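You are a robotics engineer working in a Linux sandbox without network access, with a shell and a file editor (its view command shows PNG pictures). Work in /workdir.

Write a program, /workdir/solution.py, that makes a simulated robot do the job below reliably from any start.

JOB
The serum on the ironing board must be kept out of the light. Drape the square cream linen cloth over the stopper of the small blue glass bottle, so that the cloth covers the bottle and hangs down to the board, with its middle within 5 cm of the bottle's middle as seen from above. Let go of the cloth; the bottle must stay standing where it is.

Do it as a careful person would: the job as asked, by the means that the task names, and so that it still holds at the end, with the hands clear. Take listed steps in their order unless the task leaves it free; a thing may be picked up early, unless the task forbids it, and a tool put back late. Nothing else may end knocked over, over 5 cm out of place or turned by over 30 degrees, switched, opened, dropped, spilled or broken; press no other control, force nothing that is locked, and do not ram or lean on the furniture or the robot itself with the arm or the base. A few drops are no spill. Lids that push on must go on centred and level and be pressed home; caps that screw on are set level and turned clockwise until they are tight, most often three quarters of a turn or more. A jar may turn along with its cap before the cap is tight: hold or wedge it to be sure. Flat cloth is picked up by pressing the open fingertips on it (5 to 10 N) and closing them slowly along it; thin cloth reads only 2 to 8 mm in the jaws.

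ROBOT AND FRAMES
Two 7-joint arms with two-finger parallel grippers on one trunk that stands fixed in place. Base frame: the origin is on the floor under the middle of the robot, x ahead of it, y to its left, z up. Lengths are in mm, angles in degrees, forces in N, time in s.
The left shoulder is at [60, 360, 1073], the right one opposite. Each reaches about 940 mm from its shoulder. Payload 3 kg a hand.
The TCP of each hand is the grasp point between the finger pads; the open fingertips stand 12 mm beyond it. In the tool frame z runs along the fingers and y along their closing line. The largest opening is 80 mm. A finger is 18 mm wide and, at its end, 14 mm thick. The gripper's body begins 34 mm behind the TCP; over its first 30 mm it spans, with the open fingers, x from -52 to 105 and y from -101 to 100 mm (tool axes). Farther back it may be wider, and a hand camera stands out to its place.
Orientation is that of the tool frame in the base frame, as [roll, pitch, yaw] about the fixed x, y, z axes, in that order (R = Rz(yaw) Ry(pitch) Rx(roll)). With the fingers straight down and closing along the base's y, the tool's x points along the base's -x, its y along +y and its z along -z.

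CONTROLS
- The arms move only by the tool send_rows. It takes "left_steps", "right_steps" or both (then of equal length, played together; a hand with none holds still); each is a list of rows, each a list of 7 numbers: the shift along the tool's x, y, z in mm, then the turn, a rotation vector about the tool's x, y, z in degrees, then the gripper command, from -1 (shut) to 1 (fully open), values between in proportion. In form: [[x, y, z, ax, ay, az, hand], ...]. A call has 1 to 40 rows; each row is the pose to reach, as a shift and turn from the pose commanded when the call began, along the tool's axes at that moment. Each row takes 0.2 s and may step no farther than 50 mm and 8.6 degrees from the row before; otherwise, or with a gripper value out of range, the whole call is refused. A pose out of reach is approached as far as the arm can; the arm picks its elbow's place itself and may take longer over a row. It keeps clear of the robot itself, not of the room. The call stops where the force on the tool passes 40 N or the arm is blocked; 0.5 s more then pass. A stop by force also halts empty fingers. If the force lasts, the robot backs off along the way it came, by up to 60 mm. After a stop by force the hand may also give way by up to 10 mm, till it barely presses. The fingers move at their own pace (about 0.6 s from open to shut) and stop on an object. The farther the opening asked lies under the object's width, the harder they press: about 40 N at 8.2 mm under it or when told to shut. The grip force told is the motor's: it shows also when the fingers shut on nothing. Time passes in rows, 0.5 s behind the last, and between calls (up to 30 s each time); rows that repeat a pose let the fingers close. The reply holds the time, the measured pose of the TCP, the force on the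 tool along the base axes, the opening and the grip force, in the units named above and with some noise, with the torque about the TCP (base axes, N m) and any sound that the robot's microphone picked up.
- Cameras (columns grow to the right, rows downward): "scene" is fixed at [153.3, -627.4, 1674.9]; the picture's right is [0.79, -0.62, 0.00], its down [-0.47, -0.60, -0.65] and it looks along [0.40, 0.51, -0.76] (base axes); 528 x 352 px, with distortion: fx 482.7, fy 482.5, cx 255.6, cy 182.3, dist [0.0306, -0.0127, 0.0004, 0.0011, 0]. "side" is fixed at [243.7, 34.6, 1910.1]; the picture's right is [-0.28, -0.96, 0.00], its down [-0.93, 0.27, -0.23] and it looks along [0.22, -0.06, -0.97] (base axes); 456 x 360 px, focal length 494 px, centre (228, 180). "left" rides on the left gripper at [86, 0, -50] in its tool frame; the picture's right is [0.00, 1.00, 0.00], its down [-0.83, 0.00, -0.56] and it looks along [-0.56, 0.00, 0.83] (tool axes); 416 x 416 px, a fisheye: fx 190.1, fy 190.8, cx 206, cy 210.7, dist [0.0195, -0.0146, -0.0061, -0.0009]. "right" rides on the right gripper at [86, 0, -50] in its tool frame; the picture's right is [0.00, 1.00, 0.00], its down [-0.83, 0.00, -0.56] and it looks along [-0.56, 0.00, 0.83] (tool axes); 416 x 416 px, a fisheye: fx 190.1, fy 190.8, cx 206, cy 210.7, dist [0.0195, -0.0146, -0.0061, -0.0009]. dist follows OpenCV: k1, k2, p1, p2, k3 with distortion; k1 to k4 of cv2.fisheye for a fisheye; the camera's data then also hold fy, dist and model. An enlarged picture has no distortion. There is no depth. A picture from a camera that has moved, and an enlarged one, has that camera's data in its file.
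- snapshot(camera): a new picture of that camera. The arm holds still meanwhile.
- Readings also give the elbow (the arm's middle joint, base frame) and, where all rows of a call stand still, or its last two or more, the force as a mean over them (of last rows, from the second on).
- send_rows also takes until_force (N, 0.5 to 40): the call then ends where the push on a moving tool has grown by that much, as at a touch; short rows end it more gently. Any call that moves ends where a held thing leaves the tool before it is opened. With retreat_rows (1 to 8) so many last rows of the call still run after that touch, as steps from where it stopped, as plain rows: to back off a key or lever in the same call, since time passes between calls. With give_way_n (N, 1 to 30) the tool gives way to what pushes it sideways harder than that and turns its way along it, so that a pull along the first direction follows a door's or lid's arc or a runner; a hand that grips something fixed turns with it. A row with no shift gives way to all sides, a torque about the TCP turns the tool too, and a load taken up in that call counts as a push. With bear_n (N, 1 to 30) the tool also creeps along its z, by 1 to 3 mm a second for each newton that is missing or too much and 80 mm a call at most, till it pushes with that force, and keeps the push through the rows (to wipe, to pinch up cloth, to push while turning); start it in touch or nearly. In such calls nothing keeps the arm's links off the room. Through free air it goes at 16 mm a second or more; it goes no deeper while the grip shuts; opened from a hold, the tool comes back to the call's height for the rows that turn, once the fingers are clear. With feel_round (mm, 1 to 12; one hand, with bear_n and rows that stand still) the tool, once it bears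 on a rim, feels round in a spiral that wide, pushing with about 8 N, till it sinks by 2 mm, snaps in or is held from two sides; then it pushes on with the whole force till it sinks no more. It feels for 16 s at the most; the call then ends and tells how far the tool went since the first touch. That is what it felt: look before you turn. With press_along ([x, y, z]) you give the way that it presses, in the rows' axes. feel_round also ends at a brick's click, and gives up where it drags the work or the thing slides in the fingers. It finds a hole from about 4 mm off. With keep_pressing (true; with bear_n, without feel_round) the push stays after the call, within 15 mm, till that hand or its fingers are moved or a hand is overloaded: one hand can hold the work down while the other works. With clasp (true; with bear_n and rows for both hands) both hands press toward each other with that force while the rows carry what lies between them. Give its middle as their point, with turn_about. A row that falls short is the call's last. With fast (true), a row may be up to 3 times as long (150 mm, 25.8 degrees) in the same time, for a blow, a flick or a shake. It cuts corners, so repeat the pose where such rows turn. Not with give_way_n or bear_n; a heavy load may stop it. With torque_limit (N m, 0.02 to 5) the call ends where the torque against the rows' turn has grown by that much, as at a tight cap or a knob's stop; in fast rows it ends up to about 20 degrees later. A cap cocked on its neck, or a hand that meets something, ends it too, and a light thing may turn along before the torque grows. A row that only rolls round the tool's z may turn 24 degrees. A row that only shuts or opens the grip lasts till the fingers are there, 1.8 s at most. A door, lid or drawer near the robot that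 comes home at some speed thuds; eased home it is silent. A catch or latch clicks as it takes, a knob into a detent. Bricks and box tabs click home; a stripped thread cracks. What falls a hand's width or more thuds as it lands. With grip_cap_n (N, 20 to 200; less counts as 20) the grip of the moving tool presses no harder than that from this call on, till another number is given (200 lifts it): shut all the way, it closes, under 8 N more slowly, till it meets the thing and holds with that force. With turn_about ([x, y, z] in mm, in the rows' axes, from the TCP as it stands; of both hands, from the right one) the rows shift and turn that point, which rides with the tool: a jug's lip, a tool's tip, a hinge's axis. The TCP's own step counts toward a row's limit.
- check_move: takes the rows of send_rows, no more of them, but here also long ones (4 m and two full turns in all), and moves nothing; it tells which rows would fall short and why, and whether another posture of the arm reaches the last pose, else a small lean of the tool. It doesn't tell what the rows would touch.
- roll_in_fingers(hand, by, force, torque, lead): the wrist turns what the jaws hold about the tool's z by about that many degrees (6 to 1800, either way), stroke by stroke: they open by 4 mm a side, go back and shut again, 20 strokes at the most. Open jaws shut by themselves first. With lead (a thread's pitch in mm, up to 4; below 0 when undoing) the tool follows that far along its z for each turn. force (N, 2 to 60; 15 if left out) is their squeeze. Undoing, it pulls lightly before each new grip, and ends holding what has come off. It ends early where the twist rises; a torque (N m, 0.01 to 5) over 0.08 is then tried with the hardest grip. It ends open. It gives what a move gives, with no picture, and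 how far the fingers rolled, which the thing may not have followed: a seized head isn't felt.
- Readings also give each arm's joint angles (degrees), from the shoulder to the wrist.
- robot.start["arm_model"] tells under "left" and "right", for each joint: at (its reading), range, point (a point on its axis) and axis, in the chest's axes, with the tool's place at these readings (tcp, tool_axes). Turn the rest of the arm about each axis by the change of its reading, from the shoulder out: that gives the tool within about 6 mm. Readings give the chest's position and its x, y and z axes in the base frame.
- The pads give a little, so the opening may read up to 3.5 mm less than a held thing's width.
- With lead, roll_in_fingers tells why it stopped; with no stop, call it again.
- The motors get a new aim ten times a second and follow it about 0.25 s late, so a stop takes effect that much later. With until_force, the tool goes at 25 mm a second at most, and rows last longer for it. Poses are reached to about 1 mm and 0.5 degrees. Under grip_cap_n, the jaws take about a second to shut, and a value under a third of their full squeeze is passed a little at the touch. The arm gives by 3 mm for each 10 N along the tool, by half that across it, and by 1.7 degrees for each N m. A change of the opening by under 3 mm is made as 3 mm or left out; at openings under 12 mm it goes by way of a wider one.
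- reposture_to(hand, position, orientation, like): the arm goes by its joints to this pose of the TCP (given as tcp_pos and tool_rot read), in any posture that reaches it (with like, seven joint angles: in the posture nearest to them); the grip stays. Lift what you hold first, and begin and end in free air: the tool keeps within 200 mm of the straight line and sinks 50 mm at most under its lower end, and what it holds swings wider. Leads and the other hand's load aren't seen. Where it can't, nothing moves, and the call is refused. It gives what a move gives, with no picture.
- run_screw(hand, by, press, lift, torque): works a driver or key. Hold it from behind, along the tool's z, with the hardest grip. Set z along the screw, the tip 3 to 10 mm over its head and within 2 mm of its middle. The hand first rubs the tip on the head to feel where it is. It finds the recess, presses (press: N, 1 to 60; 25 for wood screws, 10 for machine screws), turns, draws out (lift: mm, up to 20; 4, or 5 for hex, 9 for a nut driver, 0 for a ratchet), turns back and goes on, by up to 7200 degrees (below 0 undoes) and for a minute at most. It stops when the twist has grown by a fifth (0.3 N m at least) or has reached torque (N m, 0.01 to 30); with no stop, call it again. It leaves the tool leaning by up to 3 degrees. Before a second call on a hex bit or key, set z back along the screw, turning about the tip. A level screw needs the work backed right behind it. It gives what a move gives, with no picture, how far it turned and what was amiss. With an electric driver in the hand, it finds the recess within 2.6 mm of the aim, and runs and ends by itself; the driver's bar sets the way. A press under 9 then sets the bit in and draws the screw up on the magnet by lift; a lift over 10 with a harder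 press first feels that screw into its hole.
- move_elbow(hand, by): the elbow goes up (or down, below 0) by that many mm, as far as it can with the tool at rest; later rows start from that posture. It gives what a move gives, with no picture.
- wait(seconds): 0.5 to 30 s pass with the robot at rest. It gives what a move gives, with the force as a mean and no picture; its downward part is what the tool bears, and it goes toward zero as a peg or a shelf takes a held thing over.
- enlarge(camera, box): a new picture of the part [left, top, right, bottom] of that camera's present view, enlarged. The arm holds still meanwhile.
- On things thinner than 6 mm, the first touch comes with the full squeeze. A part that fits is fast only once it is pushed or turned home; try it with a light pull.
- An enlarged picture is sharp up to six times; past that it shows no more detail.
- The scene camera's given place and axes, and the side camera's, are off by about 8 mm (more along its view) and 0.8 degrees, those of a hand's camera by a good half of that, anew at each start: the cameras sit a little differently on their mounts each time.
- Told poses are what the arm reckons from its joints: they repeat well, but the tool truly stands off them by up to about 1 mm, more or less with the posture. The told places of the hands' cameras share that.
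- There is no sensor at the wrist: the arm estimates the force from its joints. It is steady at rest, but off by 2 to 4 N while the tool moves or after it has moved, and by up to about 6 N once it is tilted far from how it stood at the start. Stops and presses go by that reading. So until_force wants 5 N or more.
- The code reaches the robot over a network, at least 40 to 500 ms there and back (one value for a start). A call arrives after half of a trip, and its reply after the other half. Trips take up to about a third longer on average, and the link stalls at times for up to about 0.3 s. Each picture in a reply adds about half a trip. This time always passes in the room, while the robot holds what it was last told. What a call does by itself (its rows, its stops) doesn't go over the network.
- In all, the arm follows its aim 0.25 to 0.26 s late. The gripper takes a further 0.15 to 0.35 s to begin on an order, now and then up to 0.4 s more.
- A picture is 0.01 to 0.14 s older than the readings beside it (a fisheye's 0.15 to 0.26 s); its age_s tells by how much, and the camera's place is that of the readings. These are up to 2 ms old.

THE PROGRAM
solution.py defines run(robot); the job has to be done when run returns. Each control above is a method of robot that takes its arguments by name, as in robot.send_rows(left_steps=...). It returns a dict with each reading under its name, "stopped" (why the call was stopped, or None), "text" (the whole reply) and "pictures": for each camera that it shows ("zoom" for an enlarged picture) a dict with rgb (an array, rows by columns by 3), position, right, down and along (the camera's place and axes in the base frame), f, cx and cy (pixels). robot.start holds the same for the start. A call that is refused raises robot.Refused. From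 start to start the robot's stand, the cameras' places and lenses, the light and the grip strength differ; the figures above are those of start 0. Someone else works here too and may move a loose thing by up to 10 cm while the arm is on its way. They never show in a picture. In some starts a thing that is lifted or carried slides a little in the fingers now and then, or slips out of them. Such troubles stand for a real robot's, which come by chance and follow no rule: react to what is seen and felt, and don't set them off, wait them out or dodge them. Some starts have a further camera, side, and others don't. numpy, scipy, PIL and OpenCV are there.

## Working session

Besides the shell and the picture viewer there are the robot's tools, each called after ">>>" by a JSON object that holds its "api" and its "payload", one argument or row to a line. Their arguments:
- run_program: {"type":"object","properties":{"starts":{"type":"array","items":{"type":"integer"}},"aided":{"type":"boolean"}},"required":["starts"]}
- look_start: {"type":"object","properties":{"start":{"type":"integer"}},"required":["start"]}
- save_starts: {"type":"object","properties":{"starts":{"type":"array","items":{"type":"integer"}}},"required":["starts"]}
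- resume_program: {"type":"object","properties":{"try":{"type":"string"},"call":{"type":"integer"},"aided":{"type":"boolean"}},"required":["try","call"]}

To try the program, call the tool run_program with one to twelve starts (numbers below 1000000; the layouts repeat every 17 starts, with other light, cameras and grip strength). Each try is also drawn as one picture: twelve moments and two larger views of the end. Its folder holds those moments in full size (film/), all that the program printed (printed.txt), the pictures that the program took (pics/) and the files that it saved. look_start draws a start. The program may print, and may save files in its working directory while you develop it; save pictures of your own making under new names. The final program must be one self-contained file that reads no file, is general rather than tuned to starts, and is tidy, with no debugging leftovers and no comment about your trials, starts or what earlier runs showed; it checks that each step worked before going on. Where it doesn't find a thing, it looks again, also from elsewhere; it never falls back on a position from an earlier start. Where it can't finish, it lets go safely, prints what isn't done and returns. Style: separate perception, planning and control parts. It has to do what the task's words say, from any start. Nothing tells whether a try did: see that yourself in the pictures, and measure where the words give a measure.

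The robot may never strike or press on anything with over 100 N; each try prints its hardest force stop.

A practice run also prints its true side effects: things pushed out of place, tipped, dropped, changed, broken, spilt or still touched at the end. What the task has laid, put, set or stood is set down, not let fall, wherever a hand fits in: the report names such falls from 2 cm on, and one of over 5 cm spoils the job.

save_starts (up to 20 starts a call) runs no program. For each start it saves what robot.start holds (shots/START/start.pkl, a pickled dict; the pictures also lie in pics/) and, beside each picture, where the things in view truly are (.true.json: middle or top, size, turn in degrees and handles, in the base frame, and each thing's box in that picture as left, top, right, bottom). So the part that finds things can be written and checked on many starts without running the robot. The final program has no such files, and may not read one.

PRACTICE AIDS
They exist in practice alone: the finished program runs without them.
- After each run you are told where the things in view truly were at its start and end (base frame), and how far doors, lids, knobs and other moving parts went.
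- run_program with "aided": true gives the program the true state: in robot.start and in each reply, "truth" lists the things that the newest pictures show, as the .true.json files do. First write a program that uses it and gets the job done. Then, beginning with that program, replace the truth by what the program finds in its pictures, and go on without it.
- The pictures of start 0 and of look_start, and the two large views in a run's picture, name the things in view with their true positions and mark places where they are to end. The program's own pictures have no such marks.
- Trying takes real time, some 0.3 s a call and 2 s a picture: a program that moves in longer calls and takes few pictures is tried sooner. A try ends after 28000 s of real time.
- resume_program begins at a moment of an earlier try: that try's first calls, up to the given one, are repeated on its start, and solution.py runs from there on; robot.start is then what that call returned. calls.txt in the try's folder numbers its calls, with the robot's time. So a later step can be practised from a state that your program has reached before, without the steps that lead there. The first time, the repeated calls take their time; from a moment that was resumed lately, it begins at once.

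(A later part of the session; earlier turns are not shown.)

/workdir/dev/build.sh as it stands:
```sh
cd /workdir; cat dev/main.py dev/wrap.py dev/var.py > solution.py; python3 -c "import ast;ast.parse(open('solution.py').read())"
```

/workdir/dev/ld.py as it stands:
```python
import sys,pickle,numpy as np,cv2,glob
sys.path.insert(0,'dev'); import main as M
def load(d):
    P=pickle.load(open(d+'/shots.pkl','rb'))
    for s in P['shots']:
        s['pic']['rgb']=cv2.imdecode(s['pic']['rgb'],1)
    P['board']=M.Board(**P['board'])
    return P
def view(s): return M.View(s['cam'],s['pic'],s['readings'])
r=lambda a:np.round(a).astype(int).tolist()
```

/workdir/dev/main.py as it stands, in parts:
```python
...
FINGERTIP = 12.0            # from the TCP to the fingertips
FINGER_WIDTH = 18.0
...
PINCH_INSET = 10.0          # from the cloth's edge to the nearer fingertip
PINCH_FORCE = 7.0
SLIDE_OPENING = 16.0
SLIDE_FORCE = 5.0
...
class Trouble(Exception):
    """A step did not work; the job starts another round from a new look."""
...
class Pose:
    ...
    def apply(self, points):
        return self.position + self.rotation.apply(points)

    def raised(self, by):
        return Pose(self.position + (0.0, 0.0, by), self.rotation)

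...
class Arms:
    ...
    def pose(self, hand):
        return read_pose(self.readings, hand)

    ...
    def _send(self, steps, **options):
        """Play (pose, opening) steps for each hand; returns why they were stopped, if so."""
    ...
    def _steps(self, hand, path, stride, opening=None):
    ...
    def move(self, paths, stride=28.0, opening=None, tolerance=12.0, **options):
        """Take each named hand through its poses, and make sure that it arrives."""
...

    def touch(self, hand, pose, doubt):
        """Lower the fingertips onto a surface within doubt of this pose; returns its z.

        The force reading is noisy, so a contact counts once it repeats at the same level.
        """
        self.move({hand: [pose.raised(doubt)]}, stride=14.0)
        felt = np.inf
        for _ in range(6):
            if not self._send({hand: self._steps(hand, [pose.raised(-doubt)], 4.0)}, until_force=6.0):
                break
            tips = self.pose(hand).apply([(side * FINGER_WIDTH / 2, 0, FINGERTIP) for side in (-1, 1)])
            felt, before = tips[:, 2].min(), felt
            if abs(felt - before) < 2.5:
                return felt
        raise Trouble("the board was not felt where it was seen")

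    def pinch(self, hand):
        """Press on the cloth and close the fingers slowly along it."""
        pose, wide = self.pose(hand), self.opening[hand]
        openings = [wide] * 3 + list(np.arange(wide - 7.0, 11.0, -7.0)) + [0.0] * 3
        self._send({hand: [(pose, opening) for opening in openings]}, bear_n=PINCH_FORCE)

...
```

>>> {"api": "run_program", "payload": {
  "starts": [178,182,184],
  "aided": true
}}

```text
start 178: the program ran to its end; ended at 68 s after 47 calls; force stops 0; side effects: none; picture: runs/017_start178/film.png
truly, at the start (base frame, mm): linen guest cloth middle [580.0, -138.0, 880.0], its own corners [[720.0, -277.0, 880.0], [720.0, 2.0, 880.0], [440.0, 3.0, 880.0], [440.0, -277.0, 880.0]], 100% lying open; ironing board top top [580.0, -137.0, 879.0], turned -90.0 degrees; iron heat dial middle [565.0, 309.0, 939.0], turned to 0.0 degrees (shut 0.0, open 270.0); serum cap middle [540.0, 100.0, 938.0], turned 90.0 degrees; serum bottle middle [540.0, 100.0, 901.0], turned 90.0 degrees; iron middle [580.0, 309.0, 936.0], turned -180.0 degrees; deodorant cap middle [610.0, -430.0, 969.0], turned 90.0 degrees; ironing board middle [580.0, -250.0, 439.0], turned -90.0 degrees; deodorant stick middle [610.0, -430.0, 919.0], turned 90.0 degrees; iron plug middle [988.0, 309.0, 920.0], turned -90.0 degrees
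truly, at the end (base frame, mm): linen guest cloth middle [541.0, 100.0, 904.0], its own corners [[674.0, -2.0, 880.0], [565.0, 240.0, 883.0], [418.0, 178.0, 880.0], [479.0, -47.0, 880.0]], 65% lying open; ironing board top top [580.0, -137.0, 879.0], turned -90.0 degrees; serum cap middle [540.0, 100.0, 938.0], turned 90.0 degrees; serum bottle middle [540.0, 100.0, 901.0], turned 90.0 degrees; iron heat dial middle [565.0, 309.0, 939.0], turned to 0.0 degrees (shut 0.0, open 270.0); iron middle [580.0, 309.0, 936.0], turned -180.0 degrees; ironing board middle [580.0, -250.0, 439.0], turned -90.0 degrees; deodorant cap middle [610.0, -430.0, 969.0], turned 90.0 degrees; deodorant stick middle [610.0, -430.0, 919.0], turned 90.0 degrees
truly, parts that move: iron heat dial turns from 0 (shut) to 270 (open) degrees: 0 at the start, 0 to 0 on the way, 0 at the end

start 182: the program ran to its end; ended at 61 s after 47 calls; force stops 0; side effects: none; picture: runs/017_start182/film.png
truly, at the start (base frame, mm): linen guest cloth middle [530.0, -87.0, 880.0], its own corners [[670.0, -227.0, 880.0], [670.0, 53.0, 880.0], [390.0, 53.0, 880.0], [390.0, -227.0, 880.0]], 100% lying open; ironing board top top [530.0, -87.0, 879.0], turned -90.0 degrees; iron heat dial middle [515.0, 359.0, 939.0], turned to 0.0 degrees (shut 0.0, open 270.0); iron middle [530.0, 359.0, 936.0], turned -180.0 degrees; serum cap middle [490.0, 150.0, 938.0], turned 90.0 degrees; serum bottle middle [490.0, 150.0, 901.0], turned 90.0 degrees; deodorant cap middle [560.0, -380.0, 969.0], turned 90.0 degrees; deodorant stick middle [560.0, -380.0, 919.0], turned 90.0 degrees; iron plug middle [937.0, 359.0, 920.0], turned -90.0 degrees; ironing board middle [530.0,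 -199.0, 439.0], turned -90.0 degrees; blouse on a hanger middle [560.0, -66.0, 1545.0], turned 91.0 degrees; t-shirt on a hanger middle [623.0, -57.0, 1496.0], turned 89.0 degrees
truly, at the end (base frame, mm): linen guest cloth middle [494.0, 145.0, 906.0], its own corners [[617.0, 38.0, 880.0], [523.0, 227.0, 881.0], [434.0, 253.0, 880.0], [410.0, 13.0, 880.0]], 58% lying open; ironing board top top [530.0, -87.0, 879.0], turned -90.0 degrees; serum cap middle [490.0, 150.0, 938.0], turned 90.0 degrees; serum bottle middle [490.0, 150.0, 901.0], turned 90.0 degrees; iron heat dial middle [515.0, 359.0, 939.0], turned to 0.0 degrees (shut 0.0, open 270.0); iron middle [530.0, 359.0, 936.0], turned -180.0 degrees; ironing board middle [530.0, -199.0, 439.0], turned -90.0 degrees; deodorant cap middle [560.0, -380.0, 969.0], turned 90.0 degrees; deodorant stick middle [560.0, -380.0, 919.0], turned 90.0 degrees
truly, parts that move: iron heat dial turns from 0 (shut) to 270 (open) degrees: 0 at the start, 0 to 0 on the way, 0 at the end

start 184: the program ran to its end; ended at 75 s after 47 calls; force stops 0; side effects: none; picture: runs/017_start184/film.png
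truly, at the start (base frame, mm): linen guest cloth middle [580.0, -137.0, 880.0], its own corners [[720.0, -277.0, 880.0], [720.0, 3.0, 880.0], [440.0, 3.0, 880.0], [440.0, -277.0, 880.0]], 100% lying open; ironing board top top [580.0, -137.0, 879.0], turned -90.0 degrees; iron heat dial middle [565.0, 309.0, 939.0], turned to 0.0 degrees (shut 0.0, open 270.0); serum cap middle [540.0, 100.0, 938.0], turned 90.0 degrees; iron middle [580.0, 309.0, 936.0], turned -180.0 degrees; serum bottle middle [540.0, 100.0, 901.0], turned 90.0 degrees; deodorant cap middle [610.0, -430.0, 969.0], turned 90.0 degrees; ironing board middle [580.0, -249.0, 439.0], turned -90.0 degrees; deodorant stick middle [610.0, -430.0, 919.0], turned 90.0 degrees; iron plug middle [987.0, 309.0, 920.0], turned -90.0 degrees
truly, at the end (base frame, mm): linen guest cloth middle [536.0, 118.0, 904.0], its own corners [[658.0, 3.0, 880.0], [587.0, 252.0, 862.0], [475.0, 235.0, 880.0], [474.0, -22.0, 880.0]], 64% lying open; ironing board top top [580.0, -137.0, 879.0], turned -90.0 degrees; iron heat dial middle [565.0, 309.0, 939.0], turned to 0.0 degrees (shut 0.0, open 270.0); serum cap middle [540.0, 100.0, 938.0], turned 90.0 degrees; serum bottle middle [540.0, 100.0, 901.0], turned 90.0 degrees; iron middle [580.0, 309.0, 936.0], turned -180.0 degrees; ironing board middle [580.0, -249.0, 439.0], turned -90.0 degrees; deodorant cap middle [610.0, -430.0, 969.0], turned 90.0 degrees; deodorant stick middle [610.0, -430.0, 919.0], turned 90.0 degrees
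truly, parts that move: iron heat dial turns from 0 (shut) to 270 (open) degrees: 0 at the start, 0 to 0 on the way, 0 at the end
```

```bash
cd /workdir && for s in 178 182 184; do cat runs/017_start$s/force.txt; echo; done; python3 dev/res.py 017; diff runs/016_start178/calls.txt runs/017_start178/calls.txt | head -60; python3 - <<'EOF'
import sys; sys.path.insert(0,'dev')
from ld import *
for d in ('runs/016_start178','runs/017_start178'):
    P=load(d)
    for s in P['shots']:
        R=s['readings']; print(s['n'],s['cam'],R['left_tcp_pos'],R['left_ft_force'],R['right_ft_force'],R['stopped'],s['truth']['serum bottle']['centre'])
EOF
```

```text
11 right z=894.7 F=[-0.2, 1.1, 1.5] stopped=stopped in row 13 (right hand): the force on the tool changed by as much as was asked; the commanded pose now lies on the row's line, as far along as the tool got ['until_force']
12 right z=894.7 F=[-0.2, 0.7, 1.8] stopped=stopped in row 2 (right hand): the force on the tool changed by as much as was asked; the commanded pose now lies on the row's line, as far along as the tool got ['until_force']
22 left z=894.5 F=[-1.5, 0.3, 1.6] stopped=stopped in row 6 (left hand): the force on the tool changed by as much as was asked; the commanded pose now lies on the row's line, as far along as the tool got ['until_force']
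23 left z=894.5 F=[-1.5, 0.9, 1.8] stopped=stopped in row 2 (left hand): the force on the tool changed by as much as was asked; the commanded pose now lies on the row's line, as far along as the tool got ['until_force']
24 left z=894.4 F=[-2.2, 1.9, 7.6] stopped=None ['bear_n']
35 left z=945.7 F=[-0.2, 1.9, 0.7] stopped=None ['until_force']

11 right z=894.8 F=[0.3, 1.0, 0.8] stopped=stopped in row 12 (right hand): the force on the tool changed by as much as was asked; the commanded pose now lies on the row's line, as far along as the tool got ['until_force']
12 right z=894.8 F=[0.9, 0.1, 0.6] stopped=stopped in row 2 (right hand): the force on the tool changed by as much as was asked; the commanded pose now lies on the row's line, as far along as the tool got ['until_force']
22 left z=895.1 F=[-0.9, -0.7, 0.5] stopped=stopped in row 6 (left hand): the force on the tool changed by as much as was asked; the commanded pose now lies on the row's line, as far along as the tool got ['until_force']
23 left z=895.0 F=[-1.7, -1.1, 0.7] stopped=stopped in row 2 (left hand): the force on the tool changed by as much as was asked; the commanded pose now lies on the row's line, as far along as the tool got ['until_force']
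24 left z=894.7 F=[-1.7, 0.9, 7.4] stopped=None ['bear_n']
35 left z=946.7 F=[-0.5, 1.0, 0.1] stopped=None ['until_force']

11 right z=894.6 F=[-1.9, 0.2, 1.4] stopped=stopped in row 13 (right hand): the force on the tool changed by as much as was asked; the commanded pose now lies on the row's line, as far along as the tool got ['until_force']
12 right z=894.6 F=[-1.9, 0.2, 1.6] stopped=stopped in row 2 (right hand): the force on the tool changed by as much as was asked; the commanded pose now lies on the row's line, as far along as the tool got ['until_force']
22 left z=894.4 F=[-2.3, -0.1, -1.1] stopped=stopped in row 7 (left hand): the force on the tool changed by as much as was asked; the commanded pose now lies on the row's line, as far along as the tool got ['until_force']
23 left z=895.1 F=[-1.7, -2.5, 0.6] stopped=stopped in row 2 (left hand): the force on the tool changed by as much as was asked; the commanded pose now lies on the row's line, as far along as the tool got ['until_force']
24 left z=895.0 F=[-2.5, -1.3, 6.1] stopped=None ['bear_n']
35 left z=945.9 F=[-2.1, -0.3, 0.0] stopped=None ['until_force']

178 ['belief']
   #17 R z1 a1.00  open {'o': 64,'length': 277} h[34,-144] belief {'d': [-44.0,48.0]} d(-142 s128) d(-75 s127) d(-27 s126) be[-2,-11] laid z64 CHK pk68.0 s[] m[-5,16] TRUE[1,0] top77 op0.65 w200 tr[36,-124] <Done t62> blue[0,0]
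182 ['belief']
   #17 R z1 a1.00  open {'o': 64,'length': 289} h[32,-136] belief {'d': [-43.0,65.0]} d(-137 s140) d(-64 s139) d(-14 s138) be[-4,-7] laid z65 CHK pk56.0 s[] m[2,6] TRUE[4,-5] top75 op0.58 w208 tr[24,-124] <Done t56> blue[0,0]
184 ['belief']
   #17 R z1 a1.00  open {'o': 64,'length': 276} h[41,-144] belief {'d': [-51.0,41.0]} d(-166 s144) d(-61 s138) d(-16 s140) be[1,14] laid z65 CHK pk76.0 s[] m[-4,7] TRUE[-4,18] top77 op0.64 w185 tr[26,-110] <Done t69> blue[0,0]
2,3c2,3
< 2 0.4 s snapshot
< 3 0.7 s snapshot
---
> 2 0.5 s snapshot
> 3 0.8 s snapshot
5,47c5,47
< 5 3.8 s send_rows
< 6 6.1 s send_rows
< 7 6.3 s snapshot
< 8 6.6 s snapshot
< 9 10.1 s send_rows
< 10 11.2 s send_rows
< 11 14.4 s send_rows
< 12 15.4 s send_rows
< 13 19.1 s send_rows
< 14 19.3 s snapshot
< 15 19.6 s snapshot
< 16 20.3 s snapshot
< 17 20.6 s snapshot
< 18 24.7 s send_rows
< 19 24.9 s snapshot
< 20 25.2 s snapshot
< 21 27.1 s send_rows
< 22 29.3 s send_rows
< 23 30.6 s send_rows
< 24 35.5 s send_rows
< 25 38.4 s send_rows
< 26 38.7 s snapshot
< 27 39.0 s snapshot
< 28 41.2 s send_rows
< 29 41.4 s snapshot
< 30 41.7 s snapshot
< 31 43.4 s send_rows
< 32 43.6 s snapshot
< 33 43.9 s snapshot
< 34 46.0 s send_rows
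< 35 49.5 s send_rows
< 36 51.0 s send_rows
< 37 54.1 s send_rows
< 38 54.2 s snapshot
< 39 54.6 s snapshot
< 40 56.2 s send_rows
< 41 56.4 s snapshot
< 42 59.4 s send_rows
< 43 59.6 s snapshot
< 44 63.1 s send_rows
< 45 67.2 s send_rows
< 46 67.5 s snapshot
< 47 67.8 s snapshot
---
> 5 3.9 s send_rows
> 6 6.2 s send_rows
> 7 6.4 s snapshot
> 8 6.7 s snapshot
> 9 10.3 s send_rows
> 10 11.4 s send_rows
> 11 14.7 s send_rows
> 12 15.8 s send_rows
> 13 19.5 s send_rows
1 scene [601.1, 204.9, 1124.3] [0.0, 0.0, 0.0] [0.0, 0.0, 0.0] None [540.0, 100.0, 901.0]
2 right [601.1, 204.9, 1124.3] [0.0, 0.0, 0.0] [0.0, 0.0, 0.0] None [540.0, 100.0, 901.0]
3 left [601.1, 204.9, 1124.3] [0.0, 0.0, 0.0] [0.0, 0.0, 0.0] None [540.0, 100.0, 901.0]
4 side [601.1, 204.9, 1124.3] [0.0, 0.0, 0.0] [0.0, 0.0, 0.0] None [540.0, 100.0, 901.0]
7 right [494.8, 157.6, 1176.9] [0.1, 1.2, -0.9] [0.7, -0.9, 1.8] None [540.0, 100.0, 901.0]
8 left [494.8, 157.6, 1176.9] [0.1, 1.2, -0.9] [0.7, -0.9, 1.8] None [540.0, 100.0, 901.0]
14 right [495.0, 157.4, 1176.8] [0.0, 0.5, -1.5] [0.8, 0.8, 1.5] None [540.0, 100.0, 901.0]
15 left [495.0, 157.4, 1176.8] [0.0, 0.5, -1.5] [0.8, 0.8, 1.5] None [540.0, 100.0, 901.0]
16 right [495.0, 157.4, 1176.8] [0.0, 0.5, -1.5] [0.8, 0.8, 1.5] None [540.0, 100.0, 901.0]
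17 left [495.0, 157.4, 1176.8] [0.0, 0.5, -1.5] [0.8, 0.8, 1.5] None [540.0, 100.0, 901.0]
19 left [574.4, -43.8, 962.6] [0.4, 0.6, 1.0] [0.6, 1.3, 2.1] None [540.0, 100.0, 901.0]
20 right [574.4, -43.8, 962.6] [0.4, 0.6, 1.0] [0.6, 1.3, 2.1] None [540.0, 100.0, 901.0]
26 right [546.3, -53.9, 1019.5] [0.1, 1.3, -0.9] [0.9, 1.0, 1.6] None [540.0, 100.0, 901.0]
27 left [546.3, -53.9, 1019.5] [0.1, 1.3, -0.9] [0.9, 1.0, 1.6] None [540.0, 100.0, 901.0]
29 right [544.8, 21.9, 1023.0] [-1.8, 0.4, -0.7] [0.7, 1.0, 1.6] None [540.0, 100.0, 901.0]
30 left [544.8, 21.9, 1023.0] [-1.8, 0.4, -0.7] [0.7, 1.0, 1.6] None [540.0, 100.0, 901.0]
32 right [536.7, 71.7, 1022.5] [-0.3, 0.8, -0.2] [0.8, 1.0, 1.7] None [540.0, 100.0, 901.0]
33 left [536.7, 71.7, 1022.5] [-0.3, 0.8, -0.2] [0.8, 1.0, 1.7] None [540.0, 100.0, 901.0]
38 right [493.0, 156.0, 1183.6] [-0.8, 0.8, -1.1] [0.6, 1.2, 1.6] None [540.0, 100.0, 901.0]
39 left [493.0, 156.0, 1183.6] [-0.8, 0.8, -1.1] [0.6, 1.2, 1.6] None [540.0, 100.0, 901.0]
41 left [492.4, 105.6, 1183.6] [-1.1, 0.7, -0.3] [0.4, 1.0, 1.5] None [540.0, 100.0, 901.0]
43 left [459.9, 220.1, 1104.7] [0.3, 0.3, 0.5] [0.4, 1.2, 1.6] None [540.0, 100.0, 901.0]
46 left [429.2, 194.4, 998.6] [-0.2, 1.5, 0.0] [-0.3, -1.3, 0.8] None [540.0, 100.0, 901.0]
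47 right [429.2, 194.4, 998.6] [-0.2, 1.5, 0.0] [-0.3, -1.3, 0.8] None [540.0, 100.0, 901.0]
1 scene [601.1, 204.9, 1124.3] [0.0, 0.0, 0.0] [0.0, 0.0, 0.0] None [540.0, 100.0, 901.0]
2 right [601.1, 204.9, 1124.3] [0.0, 0.0, 0.0] [0.0, 0.0, 0.0] None [540.0, 100.0, 901.0]
3 left [601.1, 204.9, 1124.3] [0.0, 0.0, 0.0] [0.0, 0.0, 0.0] None [540.0, 100.0, 901.0]
4 side [601.1, 204.9, 1124.3] [0.0, 0.0, 0.0] [0.0, 0.0, 0.0] None [540.0, 100.0, 901.0]
7 right [494.7, 157.2, 1176.2] [0.3, 0.8, -0.4] [0.8, -0.5, 1.5] None [540.0, 100.0, 901.0]
8 left [494.7, 157.2, 1176.2] [0.3, 0.8, -0.4] [0.8, -0.5, 1.5] None [540.0, 100.0, 901.0]
14 right [494.8, 157.4, 1176.2] [-0.5, 1.4, -0.4] [-0.2, 0.7, 0.1] None [540.0, 100.0, 901.0]
15 left [494.8, 157.4, 1176.2] [-0.5, 1.4, -0.4] [-0.2, 0.7, 0.1] None [540.0, 100.0, 901.0]
16 right [494.8, 157.4, 1176.2] [-0.5, 1.4, -0.4] [-0.2, 0.7, 0.1] None [540.0, 100.0, 901.0]
17 left [494.8, 157.4, 1176.2] [-0.5, 1.4, -0.4] [-0.2, 0.7, 0.1] None [540.0, 100.0, 901.0]
19 left [574.6, -43.9, 962.3] [0.4, 0.7, -0.2] [0.6, 0.5, 0.8] None [540.0, 100.0, 901.0]
20 right [574.6, -43.9, 962.3] [0.4, 0.7, -0.2] [0.6, 0.5, 0.8] None [540.0, 100.0, 901.0]
26 right [546.1, -53.7, 1018.3] [-0.2, 0.3, 0.1] [0.6, 0.6, 0.2] None [540.0, 100.0, 901.0]
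27 left [546.1, -53.7, 1018.3] [-0.2, 0.3, 0.1] [0.6, 0.6, 0.2] None [540.0, 100.0, 901.0]
29 right [547.6, 14.2, 1022.6] [-1.1, 0.8, 0.0] [0.8, 0.4, 0.5] None [540.0, 100.0, 901.0]
30 left [547.6, 14.2, 1022.6] [-1.1, 0.8, 0.0] [0.8, 0.4, 0.5] None [540.0, 100.0, 901.0]
32 right [540.2, 61.5, 1022.2] [-0.3, 1.2, -0.3] [0.8, -0.1, 0.6] None [540.0, 100.0, 901.0]
33 left [540.2, 61.5, 1022.2] [-0.3, 1.2, -0.3] [0.8, -0.1, 0.6] None [540.0, 100.0, 901.0]
38 right [491.2, 156.7, 1182.9] [-0.1, 0.6, 0.0] [0.5, 0.4, 0.5] None [540.0, 100.0, 901.0]
39 left [491.2, 156.7, 1182.9] [-0.1, 0.6, 0.0] [0.5, 0.4, 0.5] None [540.0, 100.0, 901.0]
41 left [492.9, 104.6, 1183.1] [-0.3, 1.8, -0.6] [0.0, 0.2, 0.4] None [540.0, 100.0, 901.0]
43 left [462.4, 222.9, 1103.4] [0.4, 0.5, -0.1] [0.2, -0.1, 0.6] None [540.0, 100.0, 901.0]
46 left [431.1, 196.5, 997.0] [-0.7, 1.5, -0.2] [-0.6, -0.8, 1.8] None [540.0, 100.0, 901.0]
47 right [431.1, 196.5, 997.0] [-0.7, 1.5, -0.2] [-0.6, -0.8, 1.8] None [540.0, 100.0, 901.0]
```

```bash
cd /workdir && python3 - <<'EOF'
import numpy as np
T=[np.array([float(l.split()[1]) for l in open(f'runs/{d}/calls.txt')]) for d in ('016_start178','017_start178')]
for i,(a,b) in enumerate(zip(np.diff(T[0]),np.diff(T[1]))):
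    if max(a,b)>0.8: print(i+2,round(a,1),round(b,1), '<<' if abs(a-b)>0.25 else '')
EOF
grep -c . runs/016_start178/log.txt; grep -o '"tag": "[a-zA-Z]*"' runs/016_start178/log.txt | tr '\n' ' '; cat runs/016_start178/printed.txt
```

```text
5 2.7 2.8 
6 2.3 2.3 
9 3.5 3.6 
10 1.1 1.1 
11 3.2 3.3 
12 1.0 1.1 
13 3.7 3.7 
18 4.1 4.0 
21 1.9 1.9 
22 2.2 2.0 
23 1.3 1.2 
24 4.9 4.1 <<
25 2.9 3.1 
28 2.2 2.2 
31 1.7 1.7 
34 2.1 2.1 
35 3.5 3.7 
36 1.5 1.3 
37 3.1 3.1 
40 1.6 1.6 
42 3.0 3.0 
44 3.5 3.6 
45 4.1 4.1 
12
"tag": "VAR" "tag": "round" "tag": "open" "tag": "hover" "tag": "belief" "tag": "drag" "tag": "drag" "tag": "drag" "tag": "laid" "tag": "check" "tag": "print" "tag": "inspect" 
```

View /workdir/runs/016_start178/film.png

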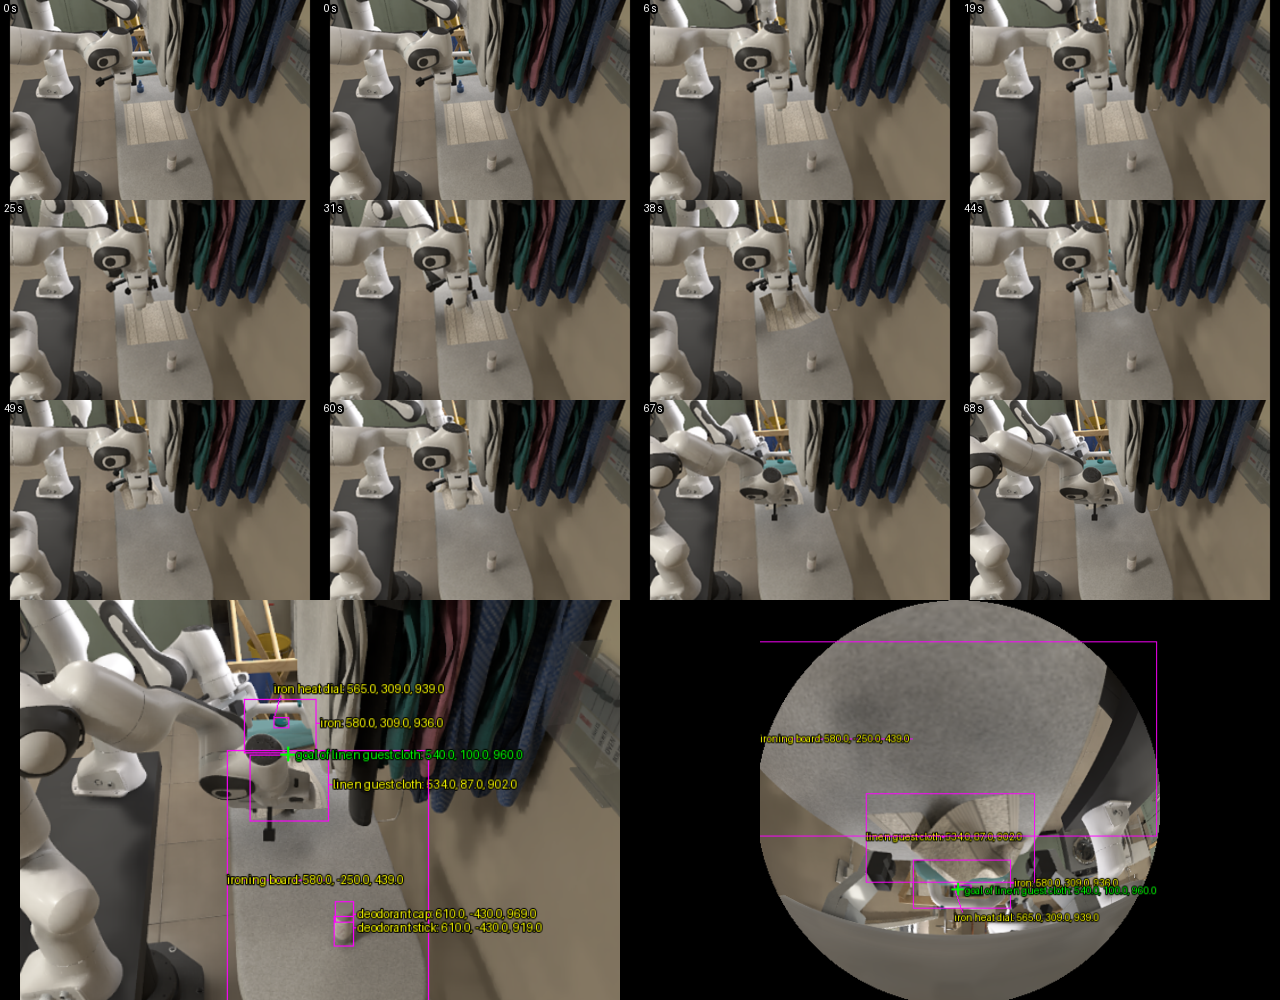

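```bash
cd /workdir && cat > solution.py <<'EOF'
def run(robot):
    s = robot.start
    print(s['time'], s['stopped'], s['left_tcp_pos'], s['left_ft_force'], s['right_tcp_pos'], s['right_ft_force'])
EOF
```

```text
(no output)
```

>>> {"api": "resume_program", "payload": {
  "try": "016_start178",
  "call": 23,
  "aided": true
}}

```text
start 178: the program ran to its end; ended at 31 s after 0 calls; force stops 1, the hardest at 53 N; side effects: napkin is still touched; picture: runs/018_start178/film.png
truly, at the start (base frame, mm): linen guest cloth middle [580.0, -138.0, 880.0], its own corners [[720.0, -277.0, 880.0], [720.0, 2.0, 880.0], [440.0, 3.0, 880.0], [440.0, -277.0, 880.0]], 100% lying open; ironing board top top [580.0, -137.0, 879.0], turned -90.0 degrees; iron heat dial middle [565.0, 309.0, 939.0], turned to 0.0 degrees (shut 0.0, open 270.0); serum cap middle [540.0, 100.0, 938.0], turned 90.0 degrees; serum bottle middle [540.0, 100.0, 901.0], turned 90.0 degrees; iron middle [580.0, 309.0, 936.0], turned -180.0 degrees; deodorant cap middle [610.0, -430.0, 969.0], turned 90.0 degrees; ironing board middle [580.0, -250.0, 439.0], turned -90.0 degrees; deodorant stick middle [610.0, -430.0, 919.0], turned 90.0 degrees; iron plug middle [988.0, 309.0, 920.0], turned -90.0 degrees
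truly, at the end (base frame, mm): linen guest cloth middle [580.0, -137.0, 880.0], its own corners [[720.0, -277.0, 880.0], [720.0, 3.0, 880.0], [440.0, 2.0, 880.0], [440.0, -277.0, 880.0]], 100% lying open; ironing board top top [580.0, -137.0, 879.0], turned -90.0 degrees; serum bottle middle [540.0, 100.0, 901.0], turned 90.0 degrees; serum cap middle [540.0, 100.0, 938.0], turned 90.0 degrees; ironing board middle [580.0, -250.0, 439.0], turned -90.0 degrees; deodorant cap middle [610.0, -430.0, 969.0], turned 90.0 degrees; deodorant stick middle [610.0, -430.0, 919.0], turned 90.0 degrees; iron middle [580.0, 309.0, 936.0], turned -180.0 degrees; iron heat dial middle [565.0, 309.0, 939.0], turned to 0.0 degrees (shut 0.0, open 270.0)
truly, parts that move: iron heat dial turns from 0 (shut) to 270 (open) degrees: 0 at the start, 0 to 0 on the way, 0 at the end
30.6 stopped in row 2 (left hand): the force on the tool changed by as much as was asked; the commanded pose now lies on the row's line, as far along as the tool got [574.5, -43.5, 894.6] [-0.7, 1.2, 1.7] [493.5, -311.1, 1178.6] [0.5, 1.2, 2.2]
```

>>> {"api": "resume_program", "payload": {
  "try": "016_start178",
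  "call": 22,
  "aided": true
}}

```text
start 178: the program ran to its end; ended at 30 s after 0 calls; force stops 1, the hardest at 53 N; side effects: napkin is still touched; picture: runs/019_start178/film.png
truly, at the start (base frame, mm): linen guest cloth middle [580.0, -138.0, 880.0], its own corners [[720.0, -277.0, 880.0], [720.0, 2.0, 880.0], [440.0, 3.0, 880.0], [440.0, -277.0, 880.0]], 100% lying open; ironing board top top [580.0, -137.0, 879.0], turned -90.0 degrees; iron heat dial middle [565.0, 309.0, 939.0], turned to 0.0 degrees (shut 0.0, open 270.0); serum cap middle [540.0, 100.0, 938.0], turned 90.0 degrees; serum bottle middle [540.0, 100.0, 901.0], turned 90.0 degrees; iron middle [580.0, 309.0, 936.0], turned -180.0 degrees; deodorant cap middle [610.0, -430.0, 969.0], turned 90.0 degrees; ironing board middle [580.0, -250.0, 439.0], turned -90.0 degrees; deodorant stick middle [610.0, -430.0, 919.0], turned 90.0 degrees; iron plug middle [988.0, 309.0, 920.0], turned -90.0 degrees
truly, at the end (base frame, mm): linen guest cloth middle [580.0, -138.0, 880.0], its own corners [[720.0, -277.0, 880.0], [720.0, 3.0, 880.0], [440.0, 2.0, 880.0], [440.0, -277.0, 880.0]], 100% lying open; ironing board top top [580.0, -137.0, 879.0], turned -90.0 degrees; serum bottle middle [540.0, 100.0, 901.0], turned 90.0 degrees; serum cap middle [540.0, 100.0, 938.0], turned 90.0 degrees; ironing board middle [580.0, -250.0, 439.0], turned -90.0 degrees; deodorant cap middle [610.0, -430.0, 969.0], turned 90.0 degrees; deodorant stick middle [610.0, -430.0, 919.0], turned 90.0 degrees; iron middle [580.0, 309.0, 936.0], turned -180.0 degrees; iron heat dial middle [565.0, 309.0, 939.0], turned to 0.0 degrees (shut 0.0, open 270.0)
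truly, parts that move: iron heat dial turns from 0 (shut) to 270 (open) degrees: 0 at the start, 0 to 0 on the way, 0 at the end
29.3 stopped in row 7 (left hand): the force on the tool changed by as much as was asked; the commanded pose now lies on the row's line, as far along as the tool got [574.6, -43.5, 894.6] [-0.4, 1.0, 1.6] [493.5, -311.1, 1178.6] [0.4, 1.1, 2.0]
```

>>> {"api": "resume_program", "payload": {
  "try": "016_start178",
  "call": 12,
  "aided": true
}}

```text
start 178: the program ran to its end; ended at 15 s after 0 calls; force stops 1, the hardest at 53 N; side effects: none; picture: runs/020_start178/film.png
truly, at the start (base frame, mm): linen guest cloth middle [580.0, -138.0, 880.0], its own corners [[720.0, -277.0, 880.0], [720.0, 2.0, 880.0], [440.0, 3.0, 880.0], [440.0, -277.0, 880.0]], 100% lying open; ironing board top top [580.0, -137.0, 879.0], turned -90.0 degrees; iron heat dial middle [565.0, 309.0, 939.0], turned to 0.0 degrees (shut 0.0, open 270.0); serum cap middle [540.0, 100.0, 938.0], turned 90.0 degrees; serum bottle middle [540.0, 100.0, 901.0], turned 90.0 degrees; iron middle [580.0, 309.0, 936.0], turned -180.0 degrees; deodorant cap middle [610.0, -430.0, 969.0], turned 90.0 degrees; ironing board middle [580.0, -250.0, 439.0], turned -90.0 degrees; deodorant stick middle [610.0, -430.0, 919.0], turned 90.0 degrees; iron plug middle [988.0, 309.0, 920.0], turned -90.0 degrees
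truly, at the end (base frame, mm): linen guest cloth middle [580.0, -138.0, 880.0], its own corners [[720.0, -277.0, 880.0], [720.0, 3.0, 880.0], [440.0, 2.0, 880.0], [440.0, -277.0, 880.0]], 100% lying open; ironing board top top [580.0, -137.0, 879.0], turned -90.0 degrees; ironing board middle [580.0, -250.0, 439.0], turned -90.0 degrees; serum bottle middle [540.0, 100.0, 901.0], turned 90.0 degrees; serum cap middle [540.0, 100.0, 938.0], turned 90.0 degrees; iron heat dial middle [565.0, 309.0, 939.0], turned to 0.0 degrees (shut 0.0, open 270.0); deodorant stick middle [610.0, -430.0, 919.0], turned 90.0 degrees; deodorant cap middle [610.0, -430.0, 969.0], turned 90.0 degrees; iron middle [580.0, 309.0, 936.0], turned -180.0 degrees
truly, parts that move: iron heat dial turns from 0 (shut) to 270 (open) degrees: 0 at the start, 0 to 0 on the way, 0 at the end
15.4 stopped in row 2 (right hand): the force on the tool passed its limit at 53 N (the readings are from after the stop); the commanded pose is now the measured one [494.8, 157.4, 1176.7] [0.4, 1.1, -0.8] [512.4, -142.0, 895.5] [0.5, 0.6, 0.6]
```

```bash
cd /workdir/dev && python3 - <<'EOF'
s=open('main.py').read()
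i=s.index('    def touch(self'); j=s.index('    def pinch(self')
s=s[:i]+'''    def touch(self, hand, pose, doubt):
        """Lower the fingertips onto a surface within doubt of this pose; returns its z.

        The force reading is noisy, so a contact counts once a short, slow push gets no deeper.
        """
        self.move({hand: [pose.raised(doubt)]}, stride=14.0)
        felt = False
        for _ in range(10):
            before = self.pose(hand)
            goal, stride = (before.raised(-5.0), 1.0) if felt else (pose.raised(-doubt), 2.5)
            stopped = self._send({hand: self._steps(hand, [goal], stride)}, until_force=TOUCH_FORCE)
            after = self.pose(hand)
            if felt and before.position[2] - after.position[2] < 1.5:
                return min(after.apply((side * FINGER_WIDTH / 2, 0, FINGERTIP))[2] for side in (-1, 1))
            if not felt and not stopped:
                break
            felt = bool(stopped)
        raise Trouble("the board was not felt where it was seen")

'''+s[j:]
s=s.replace("PINCH_FORCE = 7.0\n","TOUCH_FORCE = 6.0\nPINCH_FORCE = 7.0\n")
open('main.py','w').write(s)
EOF
cat > var.py <<'EOF'
def _variant(rng, spy):
    return dict(INSPECT=True)
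EOF
sh build.sh
```

```text
(no output)
```

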